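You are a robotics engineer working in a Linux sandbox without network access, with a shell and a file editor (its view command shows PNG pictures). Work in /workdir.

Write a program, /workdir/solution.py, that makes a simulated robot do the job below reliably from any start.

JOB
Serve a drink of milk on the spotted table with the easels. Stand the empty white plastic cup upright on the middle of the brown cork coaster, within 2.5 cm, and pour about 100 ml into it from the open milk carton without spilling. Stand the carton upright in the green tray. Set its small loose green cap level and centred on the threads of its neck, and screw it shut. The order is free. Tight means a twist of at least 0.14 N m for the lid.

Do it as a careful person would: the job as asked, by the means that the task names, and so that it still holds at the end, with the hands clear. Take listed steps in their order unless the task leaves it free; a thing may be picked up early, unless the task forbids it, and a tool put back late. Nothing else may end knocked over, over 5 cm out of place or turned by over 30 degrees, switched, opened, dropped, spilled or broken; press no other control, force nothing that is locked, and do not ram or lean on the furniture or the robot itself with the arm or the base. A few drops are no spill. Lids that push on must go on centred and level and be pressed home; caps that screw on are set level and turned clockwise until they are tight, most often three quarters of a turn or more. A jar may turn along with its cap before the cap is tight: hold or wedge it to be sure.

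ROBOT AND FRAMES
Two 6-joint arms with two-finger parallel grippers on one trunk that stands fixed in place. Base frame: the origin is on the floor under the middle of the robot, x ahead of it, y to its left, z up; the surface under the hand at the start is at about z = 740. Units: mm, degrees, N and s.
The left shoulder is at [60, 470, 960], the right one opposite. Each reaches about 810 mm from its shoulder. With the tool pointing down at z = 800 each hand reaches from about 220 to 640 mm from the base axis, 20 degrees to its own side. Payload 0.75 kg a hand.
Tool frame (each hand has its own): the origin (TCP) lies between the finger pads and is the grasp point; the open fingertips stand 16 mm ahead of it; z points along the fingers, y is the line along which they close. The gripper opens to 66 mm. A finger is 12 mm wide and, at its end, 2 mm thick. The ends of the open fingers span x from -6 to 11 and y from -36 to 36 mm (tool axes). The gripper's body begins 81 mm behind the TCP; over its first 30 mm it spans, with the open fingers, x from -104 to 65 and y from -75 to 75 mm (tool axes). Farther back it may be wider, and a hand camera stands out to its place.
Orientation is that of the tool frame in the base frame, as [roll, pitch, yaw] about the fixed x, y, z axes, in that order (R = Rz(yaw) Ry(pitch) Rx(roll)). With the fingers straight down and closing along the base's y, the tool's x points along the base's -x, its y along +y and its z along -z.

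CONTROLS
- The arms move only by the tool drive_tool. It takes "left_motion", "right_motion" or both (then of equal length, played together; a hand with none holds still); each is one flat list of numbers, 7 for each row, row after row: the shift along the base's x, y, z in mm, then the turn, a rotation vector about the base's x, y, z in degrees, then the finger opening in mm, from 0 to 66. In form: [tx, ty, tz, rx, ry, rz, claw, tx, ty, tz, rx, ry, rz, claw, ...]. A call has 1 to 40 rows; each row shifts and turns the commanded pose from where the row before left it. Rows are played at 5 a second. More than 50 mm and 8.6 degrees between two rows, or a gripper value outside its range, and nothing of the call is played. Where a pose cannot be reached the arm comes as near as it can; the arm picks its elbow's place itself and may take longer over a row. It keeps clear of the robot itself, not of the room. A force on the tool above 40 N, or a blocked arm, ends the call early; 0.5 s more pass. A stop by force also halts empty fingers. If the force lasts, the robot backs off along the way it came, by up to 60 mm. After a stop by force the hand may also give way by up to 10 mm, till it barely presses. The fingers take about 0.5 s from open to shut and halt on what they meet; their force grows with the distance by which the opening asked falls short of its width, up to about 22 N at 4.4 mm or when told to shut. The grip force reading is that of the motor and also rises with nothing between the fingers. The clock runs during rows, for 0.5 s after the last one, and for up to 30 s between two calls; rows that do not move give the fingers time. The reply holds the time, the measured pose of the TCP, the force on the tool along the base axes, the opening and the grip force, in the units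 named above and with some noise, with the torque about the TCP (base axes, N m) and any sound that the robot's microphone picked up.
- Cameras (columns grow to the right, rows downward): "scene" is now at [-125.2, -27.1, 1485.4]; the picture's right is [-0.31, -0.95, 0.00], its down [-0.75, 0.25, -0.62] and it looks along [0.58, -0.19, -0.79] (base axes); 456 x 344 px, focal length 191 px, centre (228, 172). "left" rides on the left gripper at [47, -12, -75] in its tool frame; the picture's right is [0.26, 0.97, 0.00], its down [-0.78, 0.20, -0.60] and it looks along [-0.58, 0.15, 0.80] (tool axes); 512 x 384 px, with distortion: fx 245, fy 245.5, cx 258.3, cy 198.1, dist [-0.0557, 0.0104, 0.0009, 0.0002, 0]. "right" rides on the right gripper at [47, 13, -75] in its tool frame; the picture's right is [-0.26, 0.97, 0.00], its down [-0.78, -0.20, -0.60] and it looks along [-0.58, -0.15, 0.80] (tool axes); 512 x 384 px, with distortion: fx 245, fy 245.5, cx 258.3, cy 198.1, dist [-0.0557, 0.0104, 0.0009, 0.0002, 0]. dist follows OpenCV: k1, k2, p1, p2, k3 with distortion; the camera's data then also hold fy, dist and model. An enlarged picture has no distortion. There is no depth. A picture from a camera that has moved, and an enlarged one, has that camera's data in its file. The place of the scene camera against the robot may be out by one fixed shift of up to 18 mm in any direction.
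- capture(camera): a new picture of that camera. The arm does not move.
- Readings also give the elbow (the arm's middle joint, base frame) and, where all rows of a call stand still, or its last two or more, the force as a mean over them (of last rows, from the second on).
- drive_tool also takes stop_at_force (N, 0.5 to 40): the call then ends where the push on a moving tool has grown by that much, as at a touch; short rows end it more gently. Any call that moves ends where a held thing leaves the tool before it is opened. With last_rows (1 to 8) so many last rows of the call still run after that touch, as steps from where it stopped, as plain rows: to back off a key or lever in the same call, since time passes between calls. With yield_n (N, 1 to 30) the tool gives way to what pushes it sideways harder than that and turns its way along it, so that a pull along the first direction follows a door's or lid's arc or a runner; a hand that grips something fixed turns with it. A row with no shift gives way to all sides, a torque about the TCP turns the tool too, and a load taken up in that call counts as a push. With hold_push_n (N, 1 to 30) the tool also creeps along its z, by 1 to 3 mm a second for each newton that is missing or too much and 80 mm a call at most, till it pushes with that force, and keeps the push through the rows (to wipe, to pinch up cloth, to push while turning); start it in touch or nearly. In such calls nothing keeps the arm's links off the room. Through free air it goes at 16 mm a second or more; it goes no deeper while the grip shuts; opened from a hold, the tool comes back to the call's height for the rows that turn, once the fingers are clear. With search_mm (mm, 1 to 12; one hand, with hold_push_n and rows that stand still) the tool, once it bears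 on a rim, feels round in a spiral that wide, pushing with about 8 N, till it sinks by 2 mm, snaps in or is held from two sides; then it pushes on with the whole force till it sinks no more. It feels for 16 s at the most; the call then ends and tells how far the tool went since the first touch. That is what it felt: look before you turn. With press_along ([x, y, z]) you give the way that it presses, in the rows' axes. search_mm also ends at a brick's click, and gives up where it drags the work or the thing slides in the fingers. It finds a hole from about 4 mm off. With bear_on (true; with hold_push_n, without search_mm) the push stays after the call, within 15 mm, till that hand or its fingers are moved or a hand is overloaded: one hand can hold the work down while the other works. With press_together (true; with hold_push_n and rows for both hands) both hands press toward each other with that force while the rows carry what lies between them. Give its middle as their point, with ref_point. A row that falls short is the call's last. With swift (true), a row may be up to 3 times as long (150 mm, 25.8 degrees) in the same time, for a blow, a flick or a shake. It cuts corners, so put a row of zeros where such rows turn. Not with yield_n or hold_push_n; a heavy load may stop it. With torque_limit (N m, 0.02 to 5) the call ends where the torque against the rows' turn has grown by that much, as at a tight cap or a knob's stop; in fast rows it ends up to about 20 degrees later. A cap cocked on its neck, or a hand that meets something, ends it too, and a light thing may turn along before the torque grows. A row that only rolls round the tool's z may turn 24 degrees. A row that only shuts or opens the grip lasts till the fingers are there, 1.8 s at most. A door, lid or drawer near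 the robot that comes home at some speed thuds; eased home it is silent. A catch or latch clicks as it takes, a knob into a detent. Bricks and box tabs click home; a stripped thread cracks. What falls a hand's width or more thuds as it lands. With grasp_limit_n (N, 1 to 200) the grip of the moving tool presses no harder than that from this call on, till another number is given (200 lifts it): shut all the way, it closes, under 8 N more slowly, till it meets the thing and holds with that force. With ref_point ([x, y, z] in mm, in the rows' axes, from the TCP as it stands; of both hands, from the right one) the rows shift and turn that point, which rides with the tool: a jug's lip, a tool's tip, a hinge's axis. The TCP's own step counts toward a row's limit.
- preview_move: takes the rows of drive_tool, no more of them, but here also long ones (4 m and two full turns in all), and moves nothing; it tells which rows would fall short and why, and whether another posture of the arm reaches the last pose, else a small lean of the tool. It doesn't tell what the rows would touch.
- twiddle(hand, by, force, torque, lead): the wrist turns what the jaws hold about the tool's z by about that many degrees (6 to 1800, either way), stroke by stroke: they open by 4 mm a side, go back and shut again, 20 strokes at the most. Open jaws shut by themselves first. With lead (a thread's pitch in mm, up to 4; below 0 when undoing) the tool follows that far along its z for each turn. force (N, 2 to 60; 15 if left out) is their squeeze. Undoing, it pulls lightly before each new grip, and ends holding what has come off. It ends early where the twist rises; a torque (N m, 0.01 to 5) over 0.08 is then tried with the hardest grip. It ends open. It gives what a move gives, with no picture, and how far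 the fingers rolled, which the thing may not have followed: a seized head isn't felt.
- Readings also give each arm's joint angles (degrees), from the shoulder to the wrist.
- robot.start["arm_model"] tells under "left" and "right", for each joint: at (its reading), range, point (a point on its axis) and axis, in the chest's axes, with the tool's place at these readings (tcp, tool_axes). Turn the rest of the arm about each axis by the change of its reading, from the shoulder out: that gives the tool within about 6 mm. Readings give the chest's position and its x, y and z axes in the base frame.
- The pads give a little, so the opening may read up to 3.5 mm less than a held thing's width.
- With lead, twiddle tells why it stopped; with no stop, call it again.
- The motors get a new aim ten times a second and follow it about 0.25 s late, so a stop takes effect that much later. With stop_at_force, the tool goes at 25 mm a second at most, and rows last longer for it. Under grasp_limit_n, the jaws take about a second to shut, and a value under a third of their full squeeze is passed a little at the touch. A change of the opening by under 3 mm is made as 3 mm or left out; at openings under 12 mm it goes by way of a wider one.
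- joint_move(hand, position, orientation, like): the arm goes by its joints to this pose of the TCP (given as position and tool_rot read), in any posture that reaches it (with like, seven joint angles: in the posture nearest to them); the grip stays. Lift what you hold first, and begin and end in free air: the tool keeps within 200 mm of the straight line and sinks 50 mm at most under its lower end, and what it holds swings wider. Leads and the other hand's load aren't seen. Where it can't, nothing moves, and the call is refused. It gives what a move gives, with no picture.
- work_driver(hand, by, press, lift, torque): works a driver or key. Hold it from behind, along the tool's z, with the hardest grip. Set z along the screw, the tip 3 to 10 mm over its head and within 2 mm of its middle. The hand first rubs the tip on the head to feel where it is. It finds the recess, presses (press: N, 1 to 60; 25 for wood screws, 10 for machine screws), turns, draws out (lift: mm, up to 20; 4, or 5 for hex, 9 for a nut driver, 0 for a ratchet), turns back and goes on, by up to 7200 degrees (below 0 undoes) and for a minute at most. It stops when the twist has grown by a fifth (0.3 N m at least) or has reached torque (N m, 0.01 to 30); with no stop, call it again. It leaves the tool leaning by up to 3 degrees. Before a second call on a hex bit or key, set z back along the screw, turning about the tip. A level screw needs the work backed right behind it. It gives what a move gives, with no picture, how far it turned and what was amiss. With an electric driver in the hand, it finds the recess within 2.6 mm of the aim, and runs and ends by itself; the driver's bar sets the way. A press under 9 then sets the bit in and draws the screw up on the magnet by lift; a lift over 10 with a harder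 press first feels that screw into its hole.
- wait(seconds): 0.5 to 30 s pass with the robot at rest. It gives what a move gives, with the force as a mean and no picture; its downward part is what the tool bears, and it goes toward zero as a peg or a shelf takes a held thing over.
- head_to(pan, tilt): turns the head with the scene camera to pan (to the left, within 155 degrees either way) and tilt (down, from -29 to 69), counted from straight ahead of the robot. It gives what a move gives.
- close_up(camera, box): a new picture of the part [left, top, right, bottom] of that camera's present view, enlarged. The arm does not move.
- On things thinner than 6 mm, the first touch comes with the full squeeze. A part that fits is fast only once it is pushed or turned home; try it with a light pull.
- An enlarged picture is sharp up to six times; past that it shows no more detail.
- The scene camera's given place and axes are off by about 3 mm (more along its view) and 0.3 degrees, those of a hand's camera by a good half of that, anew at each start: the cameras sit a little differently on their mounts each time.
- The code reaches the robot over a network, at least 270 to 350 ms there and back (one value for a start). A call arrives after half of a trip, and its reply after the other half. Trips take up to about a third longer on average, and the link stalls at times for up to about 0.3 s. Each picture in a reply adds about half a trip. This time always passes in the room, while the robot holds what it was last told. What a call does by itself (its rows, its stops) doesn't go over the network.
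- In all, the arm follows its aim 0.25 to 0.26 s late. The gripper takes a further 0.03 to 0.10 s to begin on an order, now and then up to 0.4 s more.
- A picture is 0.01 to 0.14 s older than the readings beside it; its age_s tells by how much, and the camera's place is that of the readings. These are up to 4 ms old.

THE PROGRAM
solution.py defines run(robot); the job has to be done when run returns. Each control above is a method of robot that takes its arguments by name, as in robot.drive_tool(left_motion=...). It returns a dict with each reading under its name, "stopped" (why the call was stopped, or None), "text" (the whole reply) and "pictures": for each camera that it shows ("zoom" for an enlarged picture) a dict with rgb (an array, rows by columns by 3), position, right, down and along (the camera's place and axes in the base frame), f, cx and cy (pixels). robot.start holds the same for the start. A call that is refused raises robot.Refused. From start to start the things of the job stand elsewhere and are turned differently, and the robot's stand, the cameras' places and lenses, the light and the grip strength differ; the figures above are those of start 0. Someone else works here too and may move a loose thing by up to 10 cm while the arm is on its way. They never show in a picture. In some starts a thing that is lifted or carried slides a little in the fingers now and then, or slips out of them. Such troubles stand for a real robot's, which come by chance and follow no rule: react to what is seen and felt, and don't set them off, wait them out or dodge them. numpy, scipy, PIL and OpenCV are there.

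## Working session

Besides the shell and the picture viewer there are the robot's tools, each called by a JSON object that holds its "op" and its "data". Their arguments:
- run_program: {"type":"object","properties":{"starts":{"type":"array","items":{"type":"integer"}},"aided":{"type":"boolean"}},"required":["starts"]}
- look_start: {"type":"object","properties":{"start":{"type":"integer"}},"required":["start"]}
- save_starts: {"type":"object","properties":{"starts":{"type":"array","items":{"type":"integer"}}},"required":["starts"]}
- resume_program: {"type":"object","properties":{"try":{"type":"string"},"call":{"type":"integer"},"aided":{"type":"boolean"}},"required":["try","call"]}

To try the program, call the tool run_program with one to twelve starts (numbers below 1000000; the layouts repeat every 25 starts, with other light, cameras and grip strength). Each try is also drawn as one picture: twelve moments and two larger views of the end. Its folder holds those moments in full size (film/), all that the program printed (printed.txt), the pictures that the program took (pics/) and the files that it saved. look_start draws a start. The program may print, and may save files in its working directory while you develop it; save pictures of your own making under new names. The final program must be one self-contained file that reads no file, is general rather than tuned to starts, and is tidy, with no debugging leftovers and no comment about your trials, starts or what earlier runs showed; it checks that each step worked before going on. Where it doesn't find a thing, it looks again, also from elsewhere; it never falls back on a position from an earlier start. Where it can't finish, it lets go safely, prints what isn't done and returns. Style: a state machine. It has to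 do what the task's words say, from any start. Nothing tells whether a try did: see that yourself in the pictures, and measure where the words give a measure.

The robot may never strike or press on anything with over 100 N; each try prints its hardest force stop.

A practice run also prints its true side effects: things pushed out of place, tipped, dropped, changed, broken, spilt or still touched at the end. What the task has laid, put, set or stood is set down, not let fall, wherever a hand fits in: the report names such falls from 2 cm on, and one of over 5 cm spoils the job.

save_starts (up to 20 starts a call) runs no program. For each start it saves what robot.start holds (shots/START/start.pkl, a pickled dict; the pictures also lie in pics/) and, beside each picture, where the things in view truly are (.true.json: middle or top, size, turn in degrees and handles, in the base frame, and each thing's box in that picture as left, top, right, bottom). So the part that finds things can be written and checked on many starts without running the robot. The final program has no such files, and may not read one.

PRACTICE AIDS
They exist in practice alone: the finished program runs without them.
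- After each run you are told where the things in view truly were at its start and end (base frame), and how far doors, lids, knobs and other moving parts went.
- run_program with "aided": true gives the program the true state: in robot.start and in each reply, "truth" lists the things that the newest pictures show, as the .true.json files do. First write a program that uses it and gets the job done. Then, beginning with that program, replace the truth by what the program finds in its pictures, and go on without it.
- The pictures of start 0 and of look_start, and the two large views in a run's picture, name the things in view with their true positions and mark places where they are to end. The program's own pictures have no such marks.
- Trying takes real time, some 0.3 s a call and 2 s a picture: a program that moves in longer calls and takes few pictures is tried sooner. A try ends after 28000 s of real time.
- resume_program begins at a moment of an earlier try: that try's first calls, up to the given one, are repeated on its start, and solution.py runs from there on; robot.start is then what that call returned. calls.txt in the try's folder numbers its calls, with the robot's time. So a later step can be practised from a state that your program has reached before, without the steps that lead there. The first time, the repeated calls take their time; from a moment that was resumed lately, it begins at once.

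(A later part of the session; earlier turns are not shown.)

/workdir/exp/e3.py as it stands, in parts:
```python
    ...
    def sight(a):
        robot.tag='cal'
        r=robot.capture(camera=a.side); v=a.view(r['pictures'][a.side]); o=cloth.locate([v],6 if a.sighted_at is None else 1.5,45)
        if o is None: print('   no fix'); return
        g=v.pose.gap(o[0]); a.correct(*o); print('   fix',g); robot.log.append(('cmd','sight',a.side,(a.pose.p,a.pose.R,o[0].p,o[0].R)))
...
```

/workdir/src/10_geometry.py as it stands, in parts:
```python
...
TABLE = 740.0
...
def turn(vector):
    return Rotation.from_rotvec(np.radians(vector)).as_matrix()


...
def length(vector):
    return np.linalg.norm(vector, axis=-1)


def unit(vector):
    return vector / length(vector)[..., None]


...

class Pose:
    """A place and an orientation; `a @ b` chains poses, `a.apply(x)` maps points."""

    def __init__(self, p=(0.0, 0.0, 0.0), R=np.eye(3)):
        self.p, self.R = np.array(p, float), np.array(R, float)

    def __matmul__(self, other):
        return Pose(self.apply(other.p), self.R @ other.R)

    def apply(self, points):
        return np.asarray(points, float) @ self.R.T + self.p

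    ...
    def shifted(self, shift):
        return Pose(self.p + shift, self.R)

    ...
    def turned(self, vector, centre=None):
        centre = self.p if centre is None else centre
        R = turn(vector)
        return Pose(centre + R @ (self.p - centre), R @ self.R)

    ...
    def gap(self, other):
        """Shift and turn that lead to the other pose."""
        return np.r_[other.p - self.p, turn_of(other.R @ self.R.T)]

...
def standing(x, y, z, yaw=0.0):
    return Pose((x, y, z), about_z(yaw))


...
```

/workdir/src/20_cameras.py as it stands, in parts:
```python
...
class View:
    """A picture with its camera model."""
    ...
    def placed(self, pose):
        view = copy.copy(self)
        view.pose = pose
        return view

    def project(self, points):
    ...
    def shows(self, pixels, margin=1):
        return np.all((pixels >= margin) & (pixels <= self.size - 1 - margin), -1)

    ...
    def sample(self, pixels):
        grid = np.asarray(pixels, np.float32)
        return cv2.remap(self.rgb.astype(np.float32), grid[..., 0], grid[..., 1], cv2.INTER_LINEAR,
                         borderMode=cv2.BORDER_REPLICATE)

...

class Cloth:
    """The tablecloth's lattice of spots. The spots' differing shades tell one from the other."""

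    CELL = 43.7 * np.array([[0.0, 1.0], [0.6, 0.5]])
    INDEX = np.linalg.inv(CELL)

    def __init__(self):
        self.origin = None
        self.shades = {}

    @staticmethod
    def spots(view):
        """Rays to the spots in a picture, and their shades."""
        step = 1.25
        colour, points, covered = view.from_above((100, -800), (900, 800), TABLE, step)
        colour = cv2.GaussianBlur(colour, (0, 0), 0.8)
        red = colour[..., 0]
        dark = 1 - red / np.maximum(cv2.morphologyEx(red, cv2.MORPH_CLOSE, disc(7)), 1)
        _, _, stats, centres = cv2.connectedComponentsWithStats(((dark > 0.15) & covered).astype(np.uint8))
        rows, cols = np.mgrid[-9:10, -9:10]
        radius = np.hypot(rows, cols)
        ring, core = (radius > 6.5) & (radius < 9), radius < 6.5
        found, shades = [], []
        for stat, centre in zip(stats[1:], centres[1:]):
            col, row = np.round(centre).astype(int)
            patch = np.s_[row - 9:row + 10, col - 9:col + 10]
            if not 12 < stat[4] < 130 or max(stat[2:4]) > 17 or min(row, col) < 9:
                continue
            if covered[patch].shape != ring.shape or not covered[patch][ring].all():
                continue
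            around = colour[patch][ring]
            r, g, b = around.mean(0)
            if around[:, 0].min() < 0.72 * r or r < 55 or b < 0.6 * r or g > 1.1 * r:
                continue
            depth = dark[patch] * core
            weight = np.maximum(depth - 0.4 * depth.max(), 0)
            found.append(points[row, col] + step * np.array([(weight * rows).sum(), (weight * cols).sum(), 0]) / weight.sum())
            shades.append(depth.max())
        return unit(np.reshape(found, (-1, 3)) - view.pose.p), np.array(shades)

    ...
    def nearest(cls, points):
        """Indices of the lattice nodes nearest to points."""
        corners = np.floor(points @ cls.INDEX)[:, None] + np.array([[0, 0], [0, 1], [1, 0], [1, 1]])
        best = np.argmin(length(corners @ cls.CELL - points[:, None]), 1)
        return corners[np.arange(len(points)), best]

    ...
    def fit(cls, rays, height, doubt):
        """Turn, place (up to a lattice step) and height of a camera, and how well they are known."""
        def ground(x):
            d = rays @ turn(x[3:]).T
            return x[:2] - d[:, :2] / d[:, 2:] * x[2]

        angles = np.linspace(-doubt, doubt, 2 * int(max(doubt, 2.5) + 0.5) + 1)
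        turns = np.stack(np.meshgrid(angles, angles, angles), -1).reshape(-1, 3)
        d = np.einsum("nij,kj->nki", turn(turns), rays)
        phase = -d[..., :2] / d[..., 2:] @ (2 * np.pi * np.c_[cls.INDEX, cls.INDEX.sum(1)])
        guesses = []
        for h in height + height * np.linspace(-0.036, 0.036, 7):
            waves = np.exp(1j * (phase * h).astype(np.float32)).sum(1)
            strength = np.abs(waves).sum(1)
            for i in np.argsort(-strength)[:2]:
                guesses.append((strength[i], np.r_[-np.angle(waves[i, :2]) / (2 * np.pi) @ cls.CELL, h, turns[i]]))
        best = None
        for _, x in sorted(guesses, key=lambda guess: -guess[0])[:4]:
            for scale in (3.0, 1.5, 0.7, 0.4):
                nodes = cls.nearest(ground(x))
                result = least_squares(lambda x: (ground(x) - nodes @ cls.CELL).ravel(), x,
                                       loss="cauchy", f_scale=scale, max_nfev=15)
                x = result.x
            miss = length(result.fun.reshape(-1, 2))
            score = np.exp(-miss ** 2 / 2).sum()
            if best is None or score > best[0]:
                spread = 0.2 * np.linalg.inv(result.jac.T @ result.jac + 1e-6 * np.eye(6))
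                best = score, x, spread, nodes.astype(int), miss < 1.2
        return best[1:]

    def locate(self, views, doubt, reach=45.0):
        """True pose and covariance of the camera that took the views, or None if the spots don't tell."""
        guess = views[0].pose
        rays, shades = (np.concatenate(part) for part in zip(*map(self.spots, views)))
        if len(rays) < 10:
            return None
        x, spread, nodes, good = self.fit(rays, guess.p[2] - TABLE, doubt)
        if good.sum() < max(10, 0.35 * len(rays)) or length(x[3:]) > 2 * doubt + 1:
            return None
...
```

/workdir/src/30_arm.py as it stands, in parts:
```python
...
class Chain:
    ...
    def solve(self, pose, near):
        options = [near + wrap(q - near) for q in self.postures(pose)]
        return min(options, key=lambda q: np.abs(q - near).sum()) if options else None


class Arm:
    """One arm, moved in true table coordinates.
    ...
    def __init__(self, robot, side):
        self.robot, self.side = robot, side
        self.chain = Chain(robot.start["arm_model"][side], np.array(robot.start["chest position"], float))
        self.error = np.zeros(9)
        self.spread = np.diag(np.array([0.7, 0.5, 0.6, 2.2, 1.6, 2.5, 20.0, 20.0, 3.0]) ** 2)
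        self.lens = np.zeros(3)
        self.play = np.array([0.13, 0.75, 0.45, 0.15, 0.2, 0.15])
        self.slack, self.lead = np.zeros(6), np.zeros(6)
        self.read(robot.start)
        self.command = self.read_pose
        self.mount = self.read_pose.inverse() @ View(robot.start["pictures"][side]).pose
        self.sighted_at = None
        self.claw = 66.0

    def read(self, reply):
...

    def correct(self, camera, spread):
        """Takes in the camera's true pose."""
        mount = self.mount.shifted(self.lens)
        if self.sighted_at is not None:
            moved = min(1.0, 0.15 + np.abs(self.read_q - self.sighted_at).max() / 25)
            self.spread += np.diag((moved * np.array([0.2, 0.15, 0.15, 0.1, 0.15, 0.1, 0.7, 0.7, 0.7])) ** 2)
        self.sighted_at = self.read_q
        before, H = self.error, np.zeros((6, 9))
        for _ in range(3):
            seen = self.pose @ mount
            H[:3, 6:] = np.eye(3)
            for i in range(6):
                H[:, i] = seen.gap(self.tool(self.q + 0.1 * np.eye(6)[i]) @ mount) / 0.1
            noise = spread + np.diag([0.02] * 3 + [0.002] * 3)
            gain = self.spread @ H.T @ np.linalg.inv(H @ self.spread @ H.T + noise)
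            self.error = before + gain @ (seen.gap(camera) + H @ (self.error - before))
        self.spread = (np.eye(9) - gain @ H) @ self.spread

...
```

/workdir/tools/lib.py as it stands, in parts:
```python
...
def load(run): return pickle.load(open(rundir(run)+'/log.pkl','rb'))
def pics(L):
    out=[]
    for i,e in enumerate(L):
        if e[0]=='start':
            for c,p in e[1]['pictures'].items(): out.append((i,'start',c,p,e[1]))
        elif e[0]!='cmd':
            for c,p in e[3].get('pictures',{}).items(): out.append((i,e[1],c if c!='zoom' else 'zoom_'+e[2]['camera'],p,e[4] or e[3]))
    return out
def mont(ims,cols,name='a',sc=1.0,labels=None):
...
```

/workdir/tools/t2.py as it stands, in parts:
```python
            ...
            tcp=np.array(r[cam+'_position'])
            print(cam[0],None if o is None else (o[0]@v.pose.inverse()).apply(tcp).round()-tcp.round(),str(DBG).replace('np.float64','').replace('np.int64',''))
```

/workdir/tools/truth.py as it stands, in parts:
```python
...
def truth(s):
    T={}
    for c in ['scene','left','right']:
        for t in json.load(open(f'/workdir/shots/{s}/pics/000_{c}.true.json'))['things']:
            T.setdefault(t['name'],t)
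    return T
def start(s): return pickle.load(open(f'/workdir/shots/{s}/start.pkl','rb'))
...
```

```bash
cd /workdir && python - <<'EOF'
s=open('src/20_cameras.py').read()
a=s.index('class Cloth:')
head=s[:a]
body=s[a:]
body=body.replace('''    def __init__(self):
        self.origin = None
        self.shades = {}
''','''    def __init__(self):
        self.origin = None
        self.known = []
''')
body=body.replace('"""Rays to the spots in a picture, and their shades."""','"""Rays to the spots in a picture."""')
body=body.replace("        found, shades = [], []\n","        found = []\n").replace("            shades.append(depth.max())\n","").replace(" - view.pose.p), np.array(shades)"," - view.pose.p)")
body=body.replace("best = score, x, spread, nodes.astype(int), miss < 1.2","best = score, x, spread, np.sum(miss < 1.2)")
b=body.index('    def locate(')
body=body[:b]+'''    def locate(self, views, doubt):
        """True pose and covariance of the camera that took the views, or None if the spots don't tell."""
        guess = views[0].pose
        rays = np.concatenate([self.spots(view) for view in views])
        if len(rays) < 10:
            return None
        x, spread, agreeing = self.fit(rays, guess.p[2] - TABLE, doubt)
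        if agreeing < max(10, 0.35 * len(rays)) or length(x[3:]) > 2 * doubt + 1:
            return None
        return Pose((*x[:2], TABLE + x[2]), turn(x[3:]) @ guess.R), spread

    def snap(self, camera, near):
        """Moves a located camera by whole lattice steps to where it is nearest to a place."""
        if self.origin is None:
            self.origin = (near - camera.p)[:2]
        step = self.nearest((near - camera.p)[None, :2] - self.origin)[0]
        return camera.shifted(np.r_[self.origin + step @ self.CELL, 0])

    def shades(self, view):
        """Brightness of each spot against the cloth round it; nan where it is hidden."""
        nodes = self.origin + np.mgrid[-35:20, 0:36].reshape(2, -1).T @ self.CELL
        pixels = view.project(np.c_[nodes, np.full(len(nodes), TABLE)][:, None] + np.r_[[[0, 0, 0]], circle(10, 0, 8)])
        red = view.sample(pixels)[..., 0]
        around = red[:, 1:].mean(1)
        plain = view.shows(pixels).all(1) & (red[:, 1:].min(1) > 0.8 * around) & (around > 70)
        return np.where(plain, red[:, 0] / np.maximum(around, 1), np.nan)

    def match(self, views, camera):
        """Of the lattice steps round a located camera, the one at which the spots' shades are as known."""
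        def score(pose):
            total = -(length((pose.p - views[0].pose.p)[:2]) / 20) ** 2
            for seen in (self.shades(view.placed(pose)) for view in views):
                for known in self.known:
                    both = np.isfinite(seen + known)
                    if both.sum() > 10:
                        total += np.corrcoef(seen[both], known[both])[0, 1] * np.sqrt(both.sum())
            return total

        camera = self.snap(camera, views[0].pose.p)
        return max((camera.shifted(np.r_[np.array([i, j]) @ self.CELL, 0]) for i in (-1, 0, 1) for j in (-1, 0, 1)), key=score)
'''
open('src/20_cameras.py','w').write(head+body)
g=open('src/10_geometry.py').read()
g=g.replace('''class Pose:''','''def circle(radius, z=0.0, count=48):
    angles = np.arange(count) * 2 * np.pi / count
    return np.c_[radius * np.cos(angles), radius * np.sin(angles), np.full(count, z)]


def rectangle(half_x, half_y, z=0.0):
    return np.array([[half_x, half_y, z], [-half_x, half_y, z], [-half_x, -half_y, z], [half_x, -half_y, z]])


class Pose:''')
open('src/10_geometry.py','w').write(g)
a=open('src/30_arm.py').read()
a=a.replace("[0.7, 0.5, 0.6, 2.2, 1.6, 2.5, 20.0, 20.0, 3.0]","[0.7, 0.5, 0.6, 2.2, 1.6, 2.5, 4.0, 4.0, 3.0]")
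a=a.replace('''    def correct(self, camera, spread):''','''    def sight(self, picture, cloth):
        """Corrects the readings by the cloth in a picture of the hand's camera; tells whether it could."""
        view = self.view(picture)
        first = self.sighted_at is None
        located = cloth.locate([view], 6.0 if first else 1.5)
        if located is None:
            return False
        camera, spread = located
        trial = copy.copy(self)
        trial.correct(Pose((*view.pose.p[:2], camera.p[2]), camera.R), spread + np.diag([1e6, 1e6, 0, 0, 0, 0]))
        expected = trial.view(picture).pose.p
        camera = cloth.snap(camera, expected)
        if length(camera.p - expected) > (15 if first else 8):
            return False
        self.correct(camera, spread)
        cloth.known.append(cloth.shades(view.placed(camera)))
        return True

    def correct(self, camera, spread):''')
a=a.replace("self.spread += np.diag((moved","self.spread = self.spread + np.diag((moved")
open('src/30_arm.py','w').write(a)
EOF
cat > tools/t6.py <<'EOF'
exec(open('/workdir/tools/lib.py').read())
sys.path.insert(0,'/workdir/tools'); from truth import *
class Fake:
    def __init__(s,st): s.start=st
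for s in range(25):
    st=start(s); cloth=Cloth(); out=[]; t=time.time()
    for side in('left','right'):
        a=Arm(Fake(st),side); ok=a.sight(st['pictures'][side],cloth); out.append((ok,a.error[6:].round(1).tolist()))
    v=View(st['pictures']['scene']); o=cloth.locate([v],1.0)
    if o is None or cloth.origin is None: print(s,out,'no scene'); continue
    pose=cloth.match([v],o[0]); T=truth(s)
    print(s,out,'scene',v.pose.gap(pose)[:3].round(1),'origin-tbl',((cloth.origin-np.array(T['lid']['centre'][:2]))@cloth.INDEX%1).round(2),round(time.time()-t,1))
EOF
python tools/t6.py
```

```text
0 [(True, [-0.0, 0.0, 0.6]), (True, [-3.9, -4.7, -1.5])] scene [-14.8  -5.4 -16.5] origin-tbl [0.61 0.19] 1.6
1 [(True, [0.0, -0.0, -0.5]), (True, [3.2, 7.6, 2.1])] scene [ 8.8 -2.1 -5.9] origin-tbl [0.62 0.85] 1.7
2 [(True, [0.0, -0.0, -0.6]), (True, [0.0, -0.6, -0.7])] scene [ 12.4   5.2 -12. ] origin-tbl [0.29 0.8 ] 1.4
3 [(True, [0.0, 0.0, 0.1]), (True, [5.6, -2.4, 1.8])] scene [  4.4  -6.5 -15. ] origin-tbl [0.57 0.6 ] 1.5
4 [(True, [-0.0, 0.0, 0.1]), (False, [0.0, 0.0, 0.0])] scene [ -0.4  -6.1 -10.8] origin-tbl [0.64 0.2 ] 1.2
5 [(True, [0.0, -0.0, -0.8]), (True, [6.4, 2.4, 1.3])] scene [ 7.4 -5.1 -5.4] origin-tbl [0.5 0.9] 1.0
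6 [(True, [-0.0, -0.0, -0.0]), (True, [-1.0, -0.9, 0.6])] scene [  2.5 -10.   -4.5] origin-tbl [0.48 0.44] 1.1
7 [(True, [-0.0, 0.0, 0.5]), (True, [-5.2, 1.0, -1.4])] scene [ 3.7 -8.7 -5.4] origin-tbl [0.52 0.58] 1.5
8 [(True, [-0.0, 0.0, 0.3]), (True, [-2.0, 7.9, -1.2])] scene [-2.8 -5.5 -5.3] origin-tbl [0.63 0.55] 1.4
9 [(True, [0.0, 0.0, -1.0]), (True, [6.8, 9.0, 2.4])] scene [ 18.9  -3.2 -16.7] origin-tbl [0.51 0.89] 1.5
10 [(True, [0.0, -0.0, -1.3]), (True, [3.7, 6.8, 1.6])] scene [  4.1  13.6 -11.5] origin-tbl [0.68 0.75] 1.4
11 [(True, [-0.0, 0.0, 0.4]), (True, [-2.0, 1.3, -1.6])] scene [ 16.    7.7 -10.1] origin-tbl [0.57 0.64] 1.4
12 [(True, [-0.0, -0.0, 0.5]), (True, [5.1, 1.9, 1.7])] scene [ -8.   -3.7 -11.9] origin-tbl [0.57 0.51] 1.3
13 [(True, [-0.0, 0.0, 0.3]), (True, [-2.6, 0.8, -1.2])] scene [  1.4   1.5 -12.8] origin-tbl [0.5  0.31] 1.3
14 [(True, [-0.0, 0.0, -0.2]), (True, [-7.0, -0.1, -1.4])] scene [-21.4   0.1  -6.5] origin-tbl [0.59 0.33] 1.2
15 [(True, [0.0, 0.0, -2.4]), (True, [-3.7, 2.9, 0.1])] scene [ -4.5 -11.8  -4.4] origin-tbl [0.53 0.2 ] 1.1
16 [(True, [0.0, -0.0, -1.1]), (True, [2.4, -4.3, -0.9])] scene [12.1 -8.1 -5.8] origin-tbl [0.41 0.75] 1.1
17 [(True, [0.0, -0.0, -0.0]), (True, [1.2, 4.9, -0.1])] scene [10.   5.2 -7.3] origin-tbl [0.61 0.63] 1.0
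18 [(True, [-0.0, 0.0, 1.7]), (True, [4.9, -1.8, 0.7])] scene [ 6.  -2.4 -8.1] origin-tbl [0.64 0.39] 1.1
19 [(True, [-0.0, 0.0, 1.3]), (True, [-2.9, 1.9, 0.7])] scene [-12.2   3.6  -7.3] origin-tbl [0.67 0.34] 1.3
20 [(True, [-0.0, 0.0, 0.5]), (True, [-1.5, -1.7, 0.1])] scene [-7.7 -1.7 -7.7] origin-tbl [0.55 0.52] 1.4
21 [(True, [-0.0, 0.0, 0.2]), (True, [-4.6, -0.6, -2.6])] scene [-7.8 -4.5 -6.3] origin-tbl [0.58 0.51] 1.4
22 [(True, [-0.0, 0.0, 0.7]), (False, [0.0, 0.0, 0.0])] scene [-7.3 -0.4 -6.4] origin-tbl [0.57 0.21] 1.0
23 [(True, [-0.0, 0.0, 0.3]), (True, [-3.5, 3.1, -0.4])] scene [-0.5  8.9 -8.4] origin-tbl [0.66 0.4 ] 1.2
24 [(True, [0.0, -0.0, -0.2]), (True, [4.7, 1.0, 0.0])] scene [14.7 -3.7 -9.8] origin-tbl [0.52 0.73] 1.0
```

```bash
cd /workdir && python - <<'EOF'
s=open('src/20_cameras.py').read()
b=s.index('    def locate(')
s=s[:b]+'''    def shades(self, view):
        """Brightness of each spot against the cloth round it; nan where it is hidden."""
        nodes = self.origin + np.mgrid[-35:20, 0:36].reshape(2, -1).T @ self.CELL
        pixels = view.project(np.c_[nodes, np.full(len(nodes), TABLE)][:, None] + np.r_[[[0, 0, 0]], circle(10, 0, 8)])
        red = view.sample(pixels)[..., 0]
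        around = red[:, 1:].mean(1)
        plain = view.shows(pixels).all(1) & (red[:, 1:].min(1) > 0.8 * around) & (around > 70)
        return np.where(plain, red[:, 0] / np.maximum(around, 1), np.nan)

    def likeness(self, views, camera):
        total = 0.0
        for seen in (self.shades(view.placed(camera)) for view in views):
            for known in self.known:
                both = np.isfinite(seen + known)
                if both.sum() > 10:
                    total += np.corrcoef(seen[both], known[both])[0, 1] * both.sum() / 10
        return total

    def locate(self, views, doubt, reach):
        """True pose and covariance of the camera that took the views, or None if the spots don't tell.

        The views' own pose may be out by `doubt` degrees and by `reach` mm. The first camera fixes the frame.
        """
        guess = views[0].pose
        rays = np.concatenate([self.spots(view) for view in views])
        if len(rays) < 10:
            return None
        x, spread, agreeing = self.fit(rays, guess.p[2] - TABLE, doubt)
        if agreeing < max(10, 0.35 * len(rays)) or length(x[3:]) > 2 * doubt + 1:
            return None
        R = turn(x[3:]) @ guess.R
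        if self.origin is None:
            self.origin = guess.p[:2] - x[:2]
            self.known = [self.shades(view.placed(Pose((*guess.p[:2], TABLE + x[2]), R))) for view in views]
        steps = self.nearest((guess.p[:2] - self.origin - x[:2])[None]) + np.mgrid[-2:3, -2:3].reshape(2, -1).T
        cameras = [Pose((*place, TABLE + x[2]), R) for place in self.origin + x[:2] + steps @ self.CELL
                   if length(place - guess.p[:2]) < reach]
        if len(cameras) > 1:
            scores = [self.likeness(views, camera) - (2 * length((camera.p - guess.p)[:2]) / reach) ** 2 / 2 for camera in cameras]
            second, best = np.argsort(scores)[-2:]
            cameras = [cameras[best]] if scores[best] - scores[second] > 1.5 else []
        return (cameras[0], spread) if cameras else None
'''
open('src/20_cameras.py','w').write(s)
a=open('src/30_arm.py').read()
a=a.replace("[0.7, 0.5, 0.6, 2.2, 1.6, 2.5, 4.0, 4.0, 3.0]","[0.7, 0.5, 0.6, 2.2, 1.6, 2.5, 15.0, 15.0, 3.0]")
i=a.index('        view = self.view(picture)\n        first'); j=a.index('    def correct(')
a=a[:i]+'''        located = cloth.locate([self.view(picture)], *((6.0, 50.0) if self.sighted_at is None else (1.5, 14.0)))
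        if located is not None:
            self.correct(*located)
        return located is not None

'''+a[j:]
open('src/30_arm.py','w').write(a)
EOF
cat > tools/t6.py <<'EOF'
exec(open('/workdir/tools/lib.py').read())
sys.path.insert(0,'/workdir/tools'); from truth import *
class Fake:
    def __init__(s,st): s.start=st
old=Cloth.likeness; sc=[]
def lk(self,v,c):
    x=old(self,v,c); sc.append(x); return x
Cloth.likeness=lk
for run in('008','010'):
    L=load(run); P=pics(L); cloth=Cloth()
    tiles=[View(p[3]) for p in P if p[1]=='survey']; pose,_=cloth.locate(tiles,1.,14)
    for p in P[:14]:
        if p[2] in('left','right'):
            sc.clear(); a=Arm(Fake(L[0][1]),p[2]); a.read(p[4]); ok=a.sight(p[3],cloth); print(run,p[:3],ok,a.error[6:],np.sort(sc)[::-1])
for s in range(25):
    st=start(s); cloth=Cloth(); out=[]
    v=View(st['pictures']['scene']); o=cloth.locate([v],1.0,14)
    if o is None: print(s,'no scene'); continue
    for side in('left','right'):
        sc.clear(); a=Arm(Fake(st),side); ok=a.sight(st['pictures'][side],cloth); out.append((ok,a.error[6:8].round(0).tolist(),np.sort(sc)[::-1][:3].round(1).tolist()))
    print(s,out)
EOF
python tools/t6.py
```

```text
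008 (0, 'start', 'right') True [-8.14 13.89  0.7 ] [22.1  13.18 11.77 11.27 10.87  8.99  6.67]
008 (0, 'start', 'left') True [-15.87   3.95  -1.12] [26.17 15.5  15.34 14.92 13.85 12.92 10.93]
008 (8, 'cal', 'left') True [-12.02   4.67  -0.1 ] [13.4   8.25  8.25  7.76  7.76  7.33  5.65]
008 (10, 'cal', 'right') True [-4.25 14.44  0.87] [11.98  8.91  8.36  6.91  6.26  6.17  4.91]
008 (19, 'cal', 'left') True [-13.51   4.5   -0.41] [6.97 6.62 6.2  3.89 3.69 3.23 2.64]
008 (21, 'cal', 'left') True [-13.48   4.44  -0.43] [7.25 6.82 6.36 3.91 3.81 3.28 2.62]
010 (0, 'start', 'right') True [-2.12 -3.36  0.33] [11.41  8.29  6.93  5.99  5.83  5.55  5.23  4.1 ]
010 (0, 'start', 'left') True [2.9  3.51 0.1 ] [18.23 12.28 11.15 11.04 10.37 10.34  9.4   7.62]
010 (8, 'cal', 'left') True [-1.58  3.69  0.02] [10.83  8.39  8.04  7.35  7.24  7.19  6.58  6.11]
010 (9, 'cal', 'right') True [-1.3  -3.8   0.65] [7.81 5.79 5.48 5.16 4.7  4.06 3.98 2.44]
0 [(True, [13.0, 4.0], [14.6, 9.3, 6.9]), (True, [10.0, -2.0], [18.2, 11.1, 10.9])]
1 [(True, [-8.0, 2.0], [15.5, 10.0, 9.8]), (True, [-6.0, 13.0], [22.9, 13.8, 13.2])]
2 [(True, [-11.0, -4.0], [13.9, 9.9, 9.3]), (True, [-12.0, -6.0], [16.9, 11.0, 11.0])]
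3 [(True, [-4.0, 6.0], [17.5, 11.3, 10.8]), (True, [5.0, 0.0], [18.9, 12.8, 11.7])]
4 [(True, [0.0, 6.0], [16.2, 11.5, 10.7]), (True, [-14.0, -2.0], [16.3, 10.6, 10.0])]
5 [(True, [-7.0, 5.0], [12.2, 8.0, 7.6]), (True, [2.0, 8.0], [15.9, 11.4, 10.0])]
6 [(True, [-3.0, 10.0], [15.2, 10.8, 10.1]), (True, [-4.0, 8.0], [17.2, 12.2, 10.9])]
7 [(True, [-4.0, 9.0], [14.6, 9.8, 9.3]), (True, [-12.0, 12.0], [17.2, 11.0, 10.9])]
8 [(True, [2.0, 5.0], [21.2, 15.1, 15.0]), (True, [2.0, 17.0], [10.4, 6.5, 5.5])]
9 [(True, [-17.0, 4.0], [16.8, 10.2, 9.2]), (True, [-10.0, 14.0], [18.2, 11.5, 10.3])]
10 [(True, [-3.0, -13.0], [16.5, 10.7, 10.6]), (True, [-1.0, -4.0], [16.4, 10.5, 10.5])]
11 [(True, [-14.0, -7.0], [15.3, 11.0, 10.3]), (True, [-19.0, -4.0], [16.6, 10.8, 10.5])]
12 [(True, [7.0, 3.0], [15.3, 11.1, 10.9]), (True, [16.0, 8.0], [5.8, 4.0, 3.9])]
13 [(True, [-1.0, -1.0], [19.2, 13.1, 12.1]), (True, [-5.0, 1.0], [18.1, 11.1, 10.7])]
14 [(True, [19.0, -1.0], [15.3, 9.1, 8.7]), (True, [10.0, 3.0], [19.9, 15.9, 13.9])]
15 [(True, [-20.0, -9.0], [16.5, 10.7, 9.7]), (True, [-1.0, 14.0], [10.7, 6.3, 5.8])]
16 [(True, [-12.0, 8.0], [18.9, 14.1, 12.7]), (True, [-3.0, -0.0], [18.8, 11.8, 11.2])]
17 [(True, [-9.0, -4.0], [14.5, 9.7, 9.4]), (True, [-10.0, 2.0], [20.3, 13.6, 13.6])]
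18 [(True, [-6.0, 3.0], [17.5, 11.2, 10.8]), (True, [-20.0, 17.0], [20.9, 13.9, 13.0])]
19 [(True, [11.0, -4.0], [15.5, 9.1, 8.7]), (True, [5.0, 1.0], [17.6, 10.4, 10.2])]
20 [(True, [7.0, 1.0], [15.8, 9.8, 9.5]), (True, [5.0, -0.0], [20.3, 11.7, 11.7])]
21 [(True, [7.0, 4.0], [16.1, 11.0, 10.6]), (True, [1.0, 4.0], [20.7, 14.7, 14.7])]
22 [(True, [7.0, 0.0], [13.2, 9.0, 7.8]), (True, [5.0, -16.0], [19.0, 11.5, 11.5])]
23 [(True, [1.0, -9.0], [20.3, 13.5, 13.4]), (True, [-9.0, -1.0], [17.7, 10.4, 10.3])]
24 [(True, [-14.0, 4.0], [15.2, 10.6, 10.0]), (True, [-6.0, 3.0], [22.2, 16.5, 14.9])]
```

```bash
cd /workdir && sed -i 's/\[0.7, 0.5, 0.6, 2.2, 1.6, 2.5, 15.0/[1.1, 0.5, 0.6, 2.2, 1.6, 2.5, 15.0/' src/30_arm.py && cat > src/40_things.py <<'EOF'


# ---------------------------------------------------------------- finding things

def logs(rgb):
    return np.log(rgb + 8.0)


def green(rgb):
    light = logs(rgb)
    return np.clip((light[..., 1] - np.maximum(light[..., 0], light[..., 2])) / 0.3, 0, 1)


def pale(rgb):
    return 1 - green(rgb)


def brown(rgb):
    light = logs(rgb)
    return np.clip((light[..., 0] - light[..., 2] - 0.38) / 0.3, 0, 1) * (rgb[..., 0] > rgb[..., 1])


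def silhouette(corners, view, pose):
    """Points along the outline of a convex body, in its own frame, and the outward normals across the sight lines."""
    hull = cv2.convexHull(view.project(pose.apply(corners)).astype(np.float32), returnPoints=False)[:, 0]
    points, tangents = [], []
    for start, end in zip(corners[hull], corners[np.roll(hull, -1)]):
        count = int(length(end - start) / 2.5) + 1
        points.append(start + (np.arange(count) + 0.5)[:, None] / count * (end - start))
        tangents.append(np.tile(end - start, (count, 1)))
    points = np.concatenate(points)
    return points, unit(np.cross(np.concatenate(tangents) @ pose.R.T, pose.apply(points) - view.pose.p))


def trace(view, points, normals, shade, reach):
    """How far out the edge lies across each outline point, how strong it is, and whether that place is in view.

    The edge is where `shade` falls; with no shade, it is any change of colour.
    """
    step = max(np.mean(length(points - view.pose.p)) / view.focal[0] / 2, reach / 20)
    offsets = step * np.arange(-int(reach / step) - 4, int(reach / step) + 5)
    pixels = view.project(points[:, None] + offsets[:, None] * normals[:, None])
    colour = cv2.GaussianBlur(view.sample(pixels), (5, 3), 1.0, sigmaY=0.7)
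    if shade is None:
        fall = 4 * length(logs(colour[:, :-4]) - logs(colour[:, 4:]))
    else:
        fall = shade(colour[:, :-4]) - shade(colour[:, 4:])
    offsets, rows = offsets[2:-2], np.arange(len(points))
    peak = 1 + np.argmax((fall * np.exp(-0.5 * (offsets / reach) ** 2))[:, 1:-1], 1)
    before, at, after = (fall[rows, peak + i] for i in (-1, 0, 1))
    finer = np.clip(0.5 * (after - before) / np.maximum(2 * at - before - after, 1e-6), -1, 1)
    return offsets[peak] + step * finer, at, view.shows(pixels).all(1) & (colour.max(2).min(1) > 38)


class Shape:
    """A thing's convex parts, each with the shade that tells it from what lies round it."""

    def __init__(self, *parts):
        self.parts = parts

    def fit(self, pose, views, doubt=(5, 5, 0, 0, 0, 5), reaches=(6, 4, 2.5, 1.5, 1.5), hiders=()):
        """The pose at which the outlines lie on the pictures' edges, and the share of them that does."""
        start, share = pose, 0.0
        stiffness = np.diag(1 / np.maximum(np.array(doubt, float), 1e-3) ** 2)
        for reach in reaches:
            rows, misses, total = [], [], 0
            for view in views:
                for corners, shade in self.parts:
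                    points, normals = silhouette(corners, view, pose)
                    points = pose.apply(points)
                    miss, strength, shown = trace(view, points, normals, shade, reach)
                    good = shown & (strength > 0.15) & ~hidden(view, points, hiders)
                    rows.append(np.c_[normals, np.radians(np.cross(points - pose.p, normals))][good])
                    misses.append(miss[good])
                    total += len(points)
            rows, misses = np.concatenate(rows), np.concatenate(misses)
            change = np.zeros(6)
            for _ in range(6):
                weights = 1 / (1 + ((misses - rows @ change) / (0.35 * reach)) ** 2) ** 2
                change = np.linalg.solve(rows.T * weights @ rows + stiffness,
                                         rows.T * weights @ misses + stiffness @ pose.gap(start))
            pose = pose.shifted(change[:3]).turned(change[3:])
            share = np.sum(np.abs(misses - rows @ change) < 1.0) / total
        return pose, share


def hidden(view, points, hiders):
    """Which points lie behind any of the convex bodies that are given by their corners."""
    pixels = view.project(points)
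    behind = np.zeros(pixels.shape[:-1], bool)
    for corners in hiders:
        hull = cv2.convexHull(view.project(corners).astype(np.float32))[:, 0]
        edges = np.roll(hull, -1, 0) - hull
        inward = np.c_[-edges[:, 1], edges[:, 0]]
        behind |= np.all(pixels @ inward.T > np.sum(hull * inward, 1), -1)
    return behind
EOF
cat > tools/t7.py <<'EOF'
exec(open('/workdir/tools/lib.py').read())
D,T=pickle.load(open('/workdir/tools/v8.pkl','rb')); V={i:View(d[0]).placed(Pose(d[1],d[2])) for i,d in D.items()}
from scipy.optimize import minimize
def draw(v,shape,pose,sc=2):
    im=cv2.resize(v.rgb,None,fx=sc,fy=sc,interpolation=cv2.INTER_CUBIC)
    for c,_ in shape.parts:
        p,_n=silhouette(c,v,pose)
        for u in (v.project(pose.apply(p))+.5)*sc: cv2.circle(im,(int(u[0]),int(u[1])),1,(255,0,0),-1)
    return im
def resid(shape,pose,views):
    out=[]
    for v in views:
        for c,sh in shape.parts:
            p,n=silhouette(c,v,pose); m,s,ok=trace(v,pose.apply(p),n,sh,2.5); out.append(np.where(ok&(s>.15),m,np.nan))
    return out
if __name__=='__main__':
  ids=(11,14,50,59,71,80)
  for z in (188,190,192,194):
    sh=Shape((rectangle(45,30.5,z),green))
    print('top',z,[(lambda o:(o[0].p[:2].round(1).tolist(),round(o[0].yaw,1),round(o[1],2)))(sh.fit(standing(344,-35,740,57),[V[i]])) for i in ids])
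  for z in (190,192,194):
    sh=Shape((np.r_[circle(16,z),circle(11,203)],pale))
    print('neck',z,[(lambda o:(o[0].p[:2].round(1).tolist(),round(o[1],2)))(sh.fit(standing(344,-35,740,57),[V[i]])) for i in ids])
  sh=Shape((rectangle(45,30.5,191),green),(np.r_[circle(16,192),circle(11,203)],pale))
  pose,s=sh.fit(standing(344,-35,740,57),[V[i] for i in ids]); print(pose.p,pose.yaw,s)
  mont([draw(V[i],sh,pose,2 if i>20 else 4)[(0 if i>20 else 150):(768 if i>20 else 918),(0 if i!=11 else 400):(1024 if i!=11 else 1424)] for i in ids],3,'a',0.65)
EOF
python tools/t7.py | sed 's/np.float64//g'
```

```text
top 188 [([350.4, -35.3], (56.5), (0.63)), ([350.4, -35.3], (56.6), (0.61)), ([346.0, -36.9], (55.8), (0.71)), ([342.1, -40.1], (56.5), (0.44)), ([346.2, -28.4], (56.2), (0.59)), ([345.3, -37.3], (56.5), (0.56))]
top 190 [([348.8, -35.3], (56.6), (0.63)), ([348.8, -35.2], (56.6), (0.61)), ([345.9, -36.0], (55.0), (0.53)), ([340.7, -41.6], (56.5), (0.35)), ([346.0, -31.0], (57.2), (0.55)), ([344.9, -36.1], (56.4), (0.5))]
top 192 [([347.2, -35.2], (56.6), (0.63)), ([345.7, -34.5], (58.0), (0.6)), ([344.5, -34.9], (56.5), (0.5)), ([339.9, -42.1], (56.5), (0.32)), ([346.1, -33.5], (58.5), (0.44)), ([345.0, -34.0], (56.6), (0.54))]
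top 194 [([345.3, -35.4], (56.6), (0.61)), ([344.0, -34.6], (58.6), (0.59)), ([344.0, -34.0], (56.5), (0.65)), ([338.4, -43.6], (56.5), (0.33)), ([345.8, -36.0], (59.7), (0.32)), ([343.9, -33.8], (56.5), (0.64))]
neck 190 [([348.1, -35.5], (0.95)), ([348.0, -35.6], (0.93)), ([347.7, -35.0], (0.8)), ([346.5, -34.4], (0.9)), ([345.7, -32.8], (0.8)), ([346.3, -36.7], (0.77))]
neck 192 [([346.7, -35.1], (0.91)), ([346.7, -35.1], (0.9)), ([346.2, -35.3], (1.0)), ([346.2, -34.8], (1.0)), ([345.7, -33.2], (1.0)), ([346.1, -35.3], (1.0))]
neck 194 [([345.0, -35.0], (0.76)), ([345.2, -34.9], (0.83)), ([346.0, -35.0], (1.0)), ([346.3, -35.0], (1.0)), ([346.0, -35.0], (0.78)), ([345.7, -35.2], (1.0))]
[345.87 -34.01 740.  ] 56.53329190083774 0.5457089552238806
```

View /workdir/view/a.png

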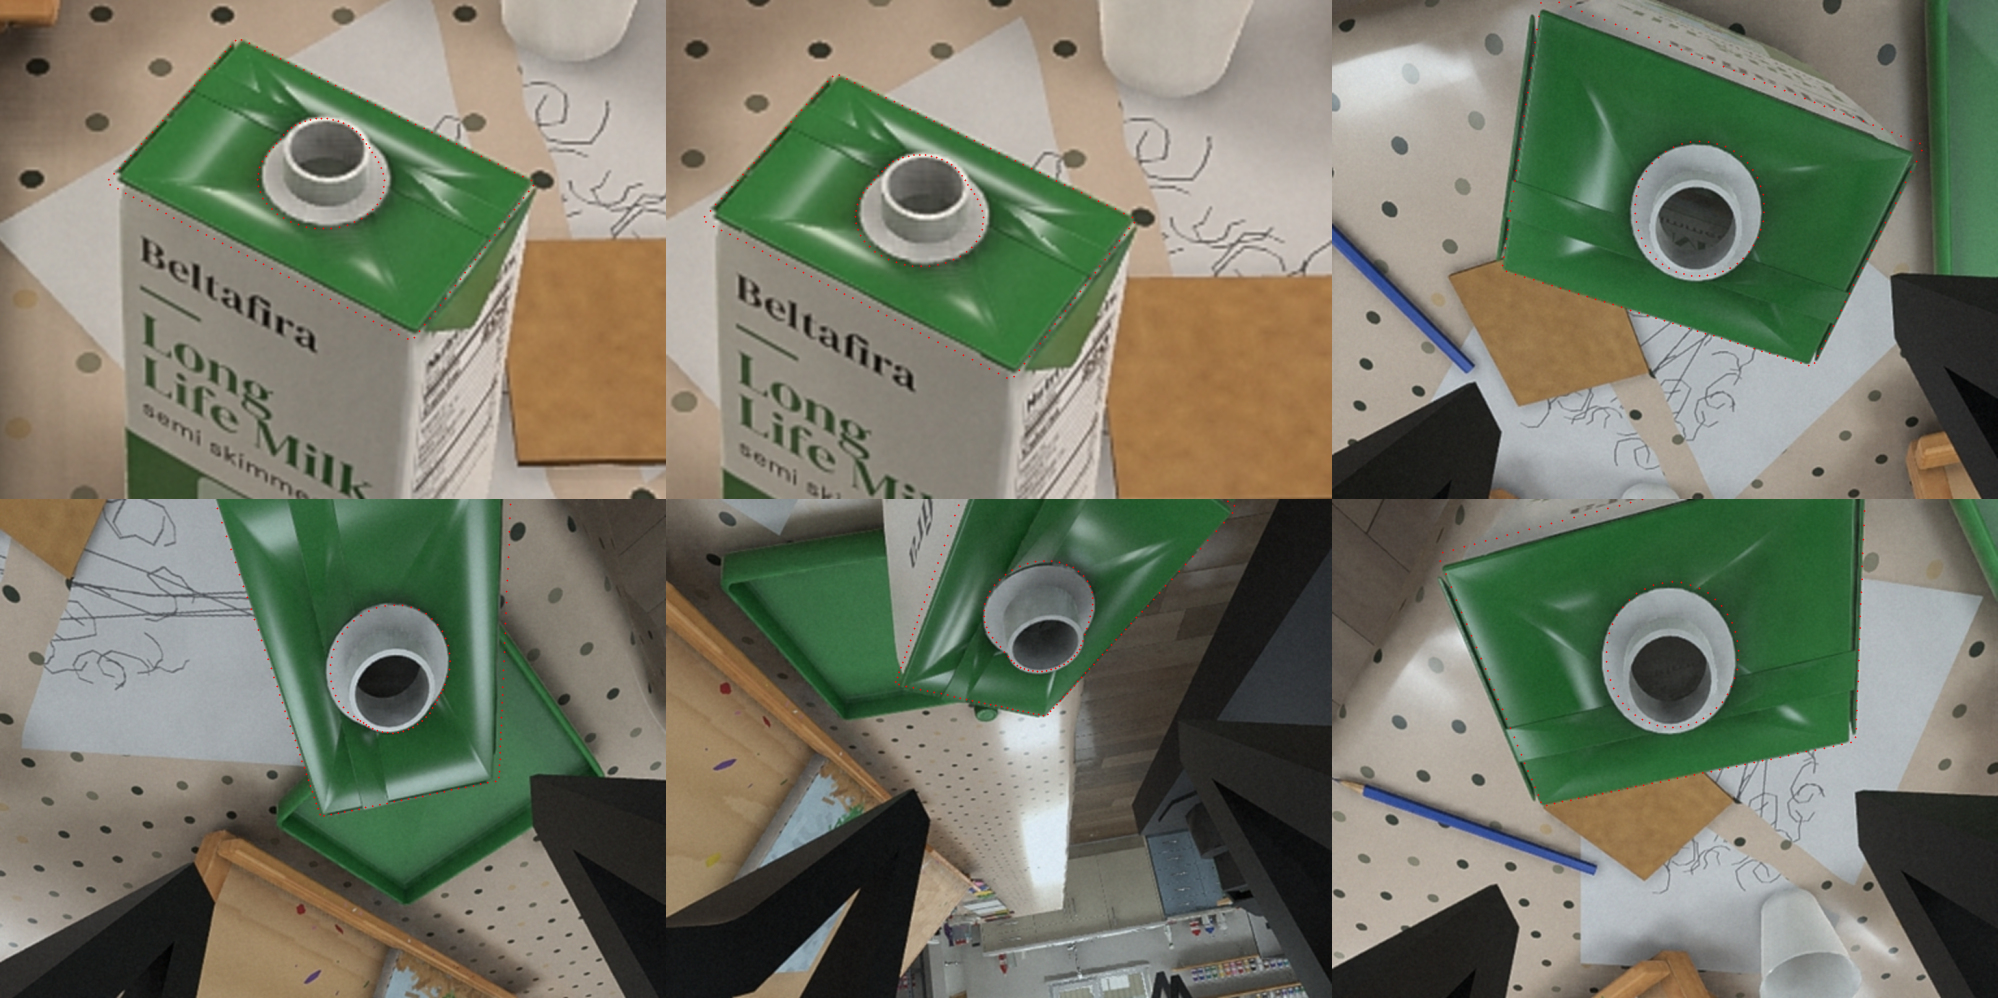

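```bash
cd /workdir && cat > tools/t8.py <<'EOF'
__name__='x'; exec(open('/workdir/tools/t7.py').read())
def tune(make,x0,ids,steps=None):
    def f(x):
        sh,pose=make(x); r=np.concatenate(resid(sh,pose,[V[i] for i in ids])); r=r[np.isfinite(r)]
        return np.mean(np.log(1+(r/.3)**2))
    x0=np.array(x0,float); o=minimize(f,x0,method='Nelder-Mead',options=dict(initial_simplex=np.r_[[x0],x0+np.eye(len(x0))*1.0],maxfev=900,xatol=.02,fatol=1e-4))
    sh,pose=make(o.x); print(o.x,round(o.fun,3),[np.round(np.nanmedian(np.abs(r)),2) for r in resid(sh,pose,[V[i] for i in ids])]); return sh,pose
ids=(11,14,50,59,71,80)
tune(lambda x:(Shape((rectangle(x[3],x[4],x[5]),green)),standing(x[0],x[1],740,x[2])),[346,-35,56.5,44.5,28.5,192],ids)
tune(lambda x:(Shape((np.r_[circle(x[2],x[3]),circle(x[4],x[5])],pale)),standing(x[0],x[1],740)),[346,-35,16,192.5,11,203],ids)
dark=lambda c:-logs(c).mean(-1)*2
tune(lambda x:(Shape((circle(x[2],x[3]),dark)),standing(x[0],x[1],740)),[346,-35,9.5,203],ids)
sh,pose=tune(lambda x:(Shape((np.r_[circle(x[2],x[3]),circle(x[4],x[5])],green)),standing(x[0],x[1],740)),[391,280,13.5,0,13,11],(13,22,29,35))
im=[draw(V[i],sh,pose,1) for i in (13,22,29,35)]
sh,pose=tune(lambda x:(Shape((rectangle(x[3],x[4],4),brown)),standing(x[0],x[1],740,x[2])),[437,-148,1,45,45],(6,11,14,50))
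sh,pose=tune(lambda x:(Shape((np.r_[rectangle(x[3],x[4],0),rectangle(x[3],x[4],25)],green)),standing(x[0],x[1],740,x[2])),[431,150,0,100,80],(5,6,13))
im.append(draw(V[5],sh,pose,1))
sh,pose=tune(lambda x:(Shape((circle(x[2],83),None),(np.r_[circle(x[2],83),circle(x[3],0)],None)),standing(x[0],x[1],740)),[589,-135,34.5,23],(6,12))
im.append(cv2.resize(draw(V[12],sh,pose,4)[380:1100,800:1500],(512,512)));im.append(cv2.resize(V[12].rgb[95:275,200:375],(512,512),interpolation=cv2.INTER_CUBIC))
mont(im,4,'a',1)
EOF
python tools/t8.py | sed 's/np.float64//g'
```

```text
[345.9  -34.54  56.61  44.74  29.27 192.48] 0.751 [(0.11), (0.11), (0.25), (0.33), (0.18), (0.16)]
[346.02 -35.14  16.31 193.37  10.72 204.54] 0.497 [(0.11), (0.14), (0.14), (0.13), (0.27), (0.16)]
[345.84 -35.04   9.24 204.05] 0.28 [(0.1), (0.06), (0.11), (0.2), (0.36), (0.11)]
[391.7  279.77  13.72   1.33  12.45  10.05] 1.055 [(0.38), (0.15), (0.17), (1.61)]
[ 436.49 -148.71    1.54   45.33   44.37] 0.955 [(0.59), (0.21), (0.21), (0.33)]
[429.57 149.62   0.06 102.05  79.5 ] 0.527 [(0.15), (0.16), (0.1)]
[ 591.21 -136.08   35.23   22.85] 0.709 [(0.22), (0.2), (0.12), (0.17)]
```

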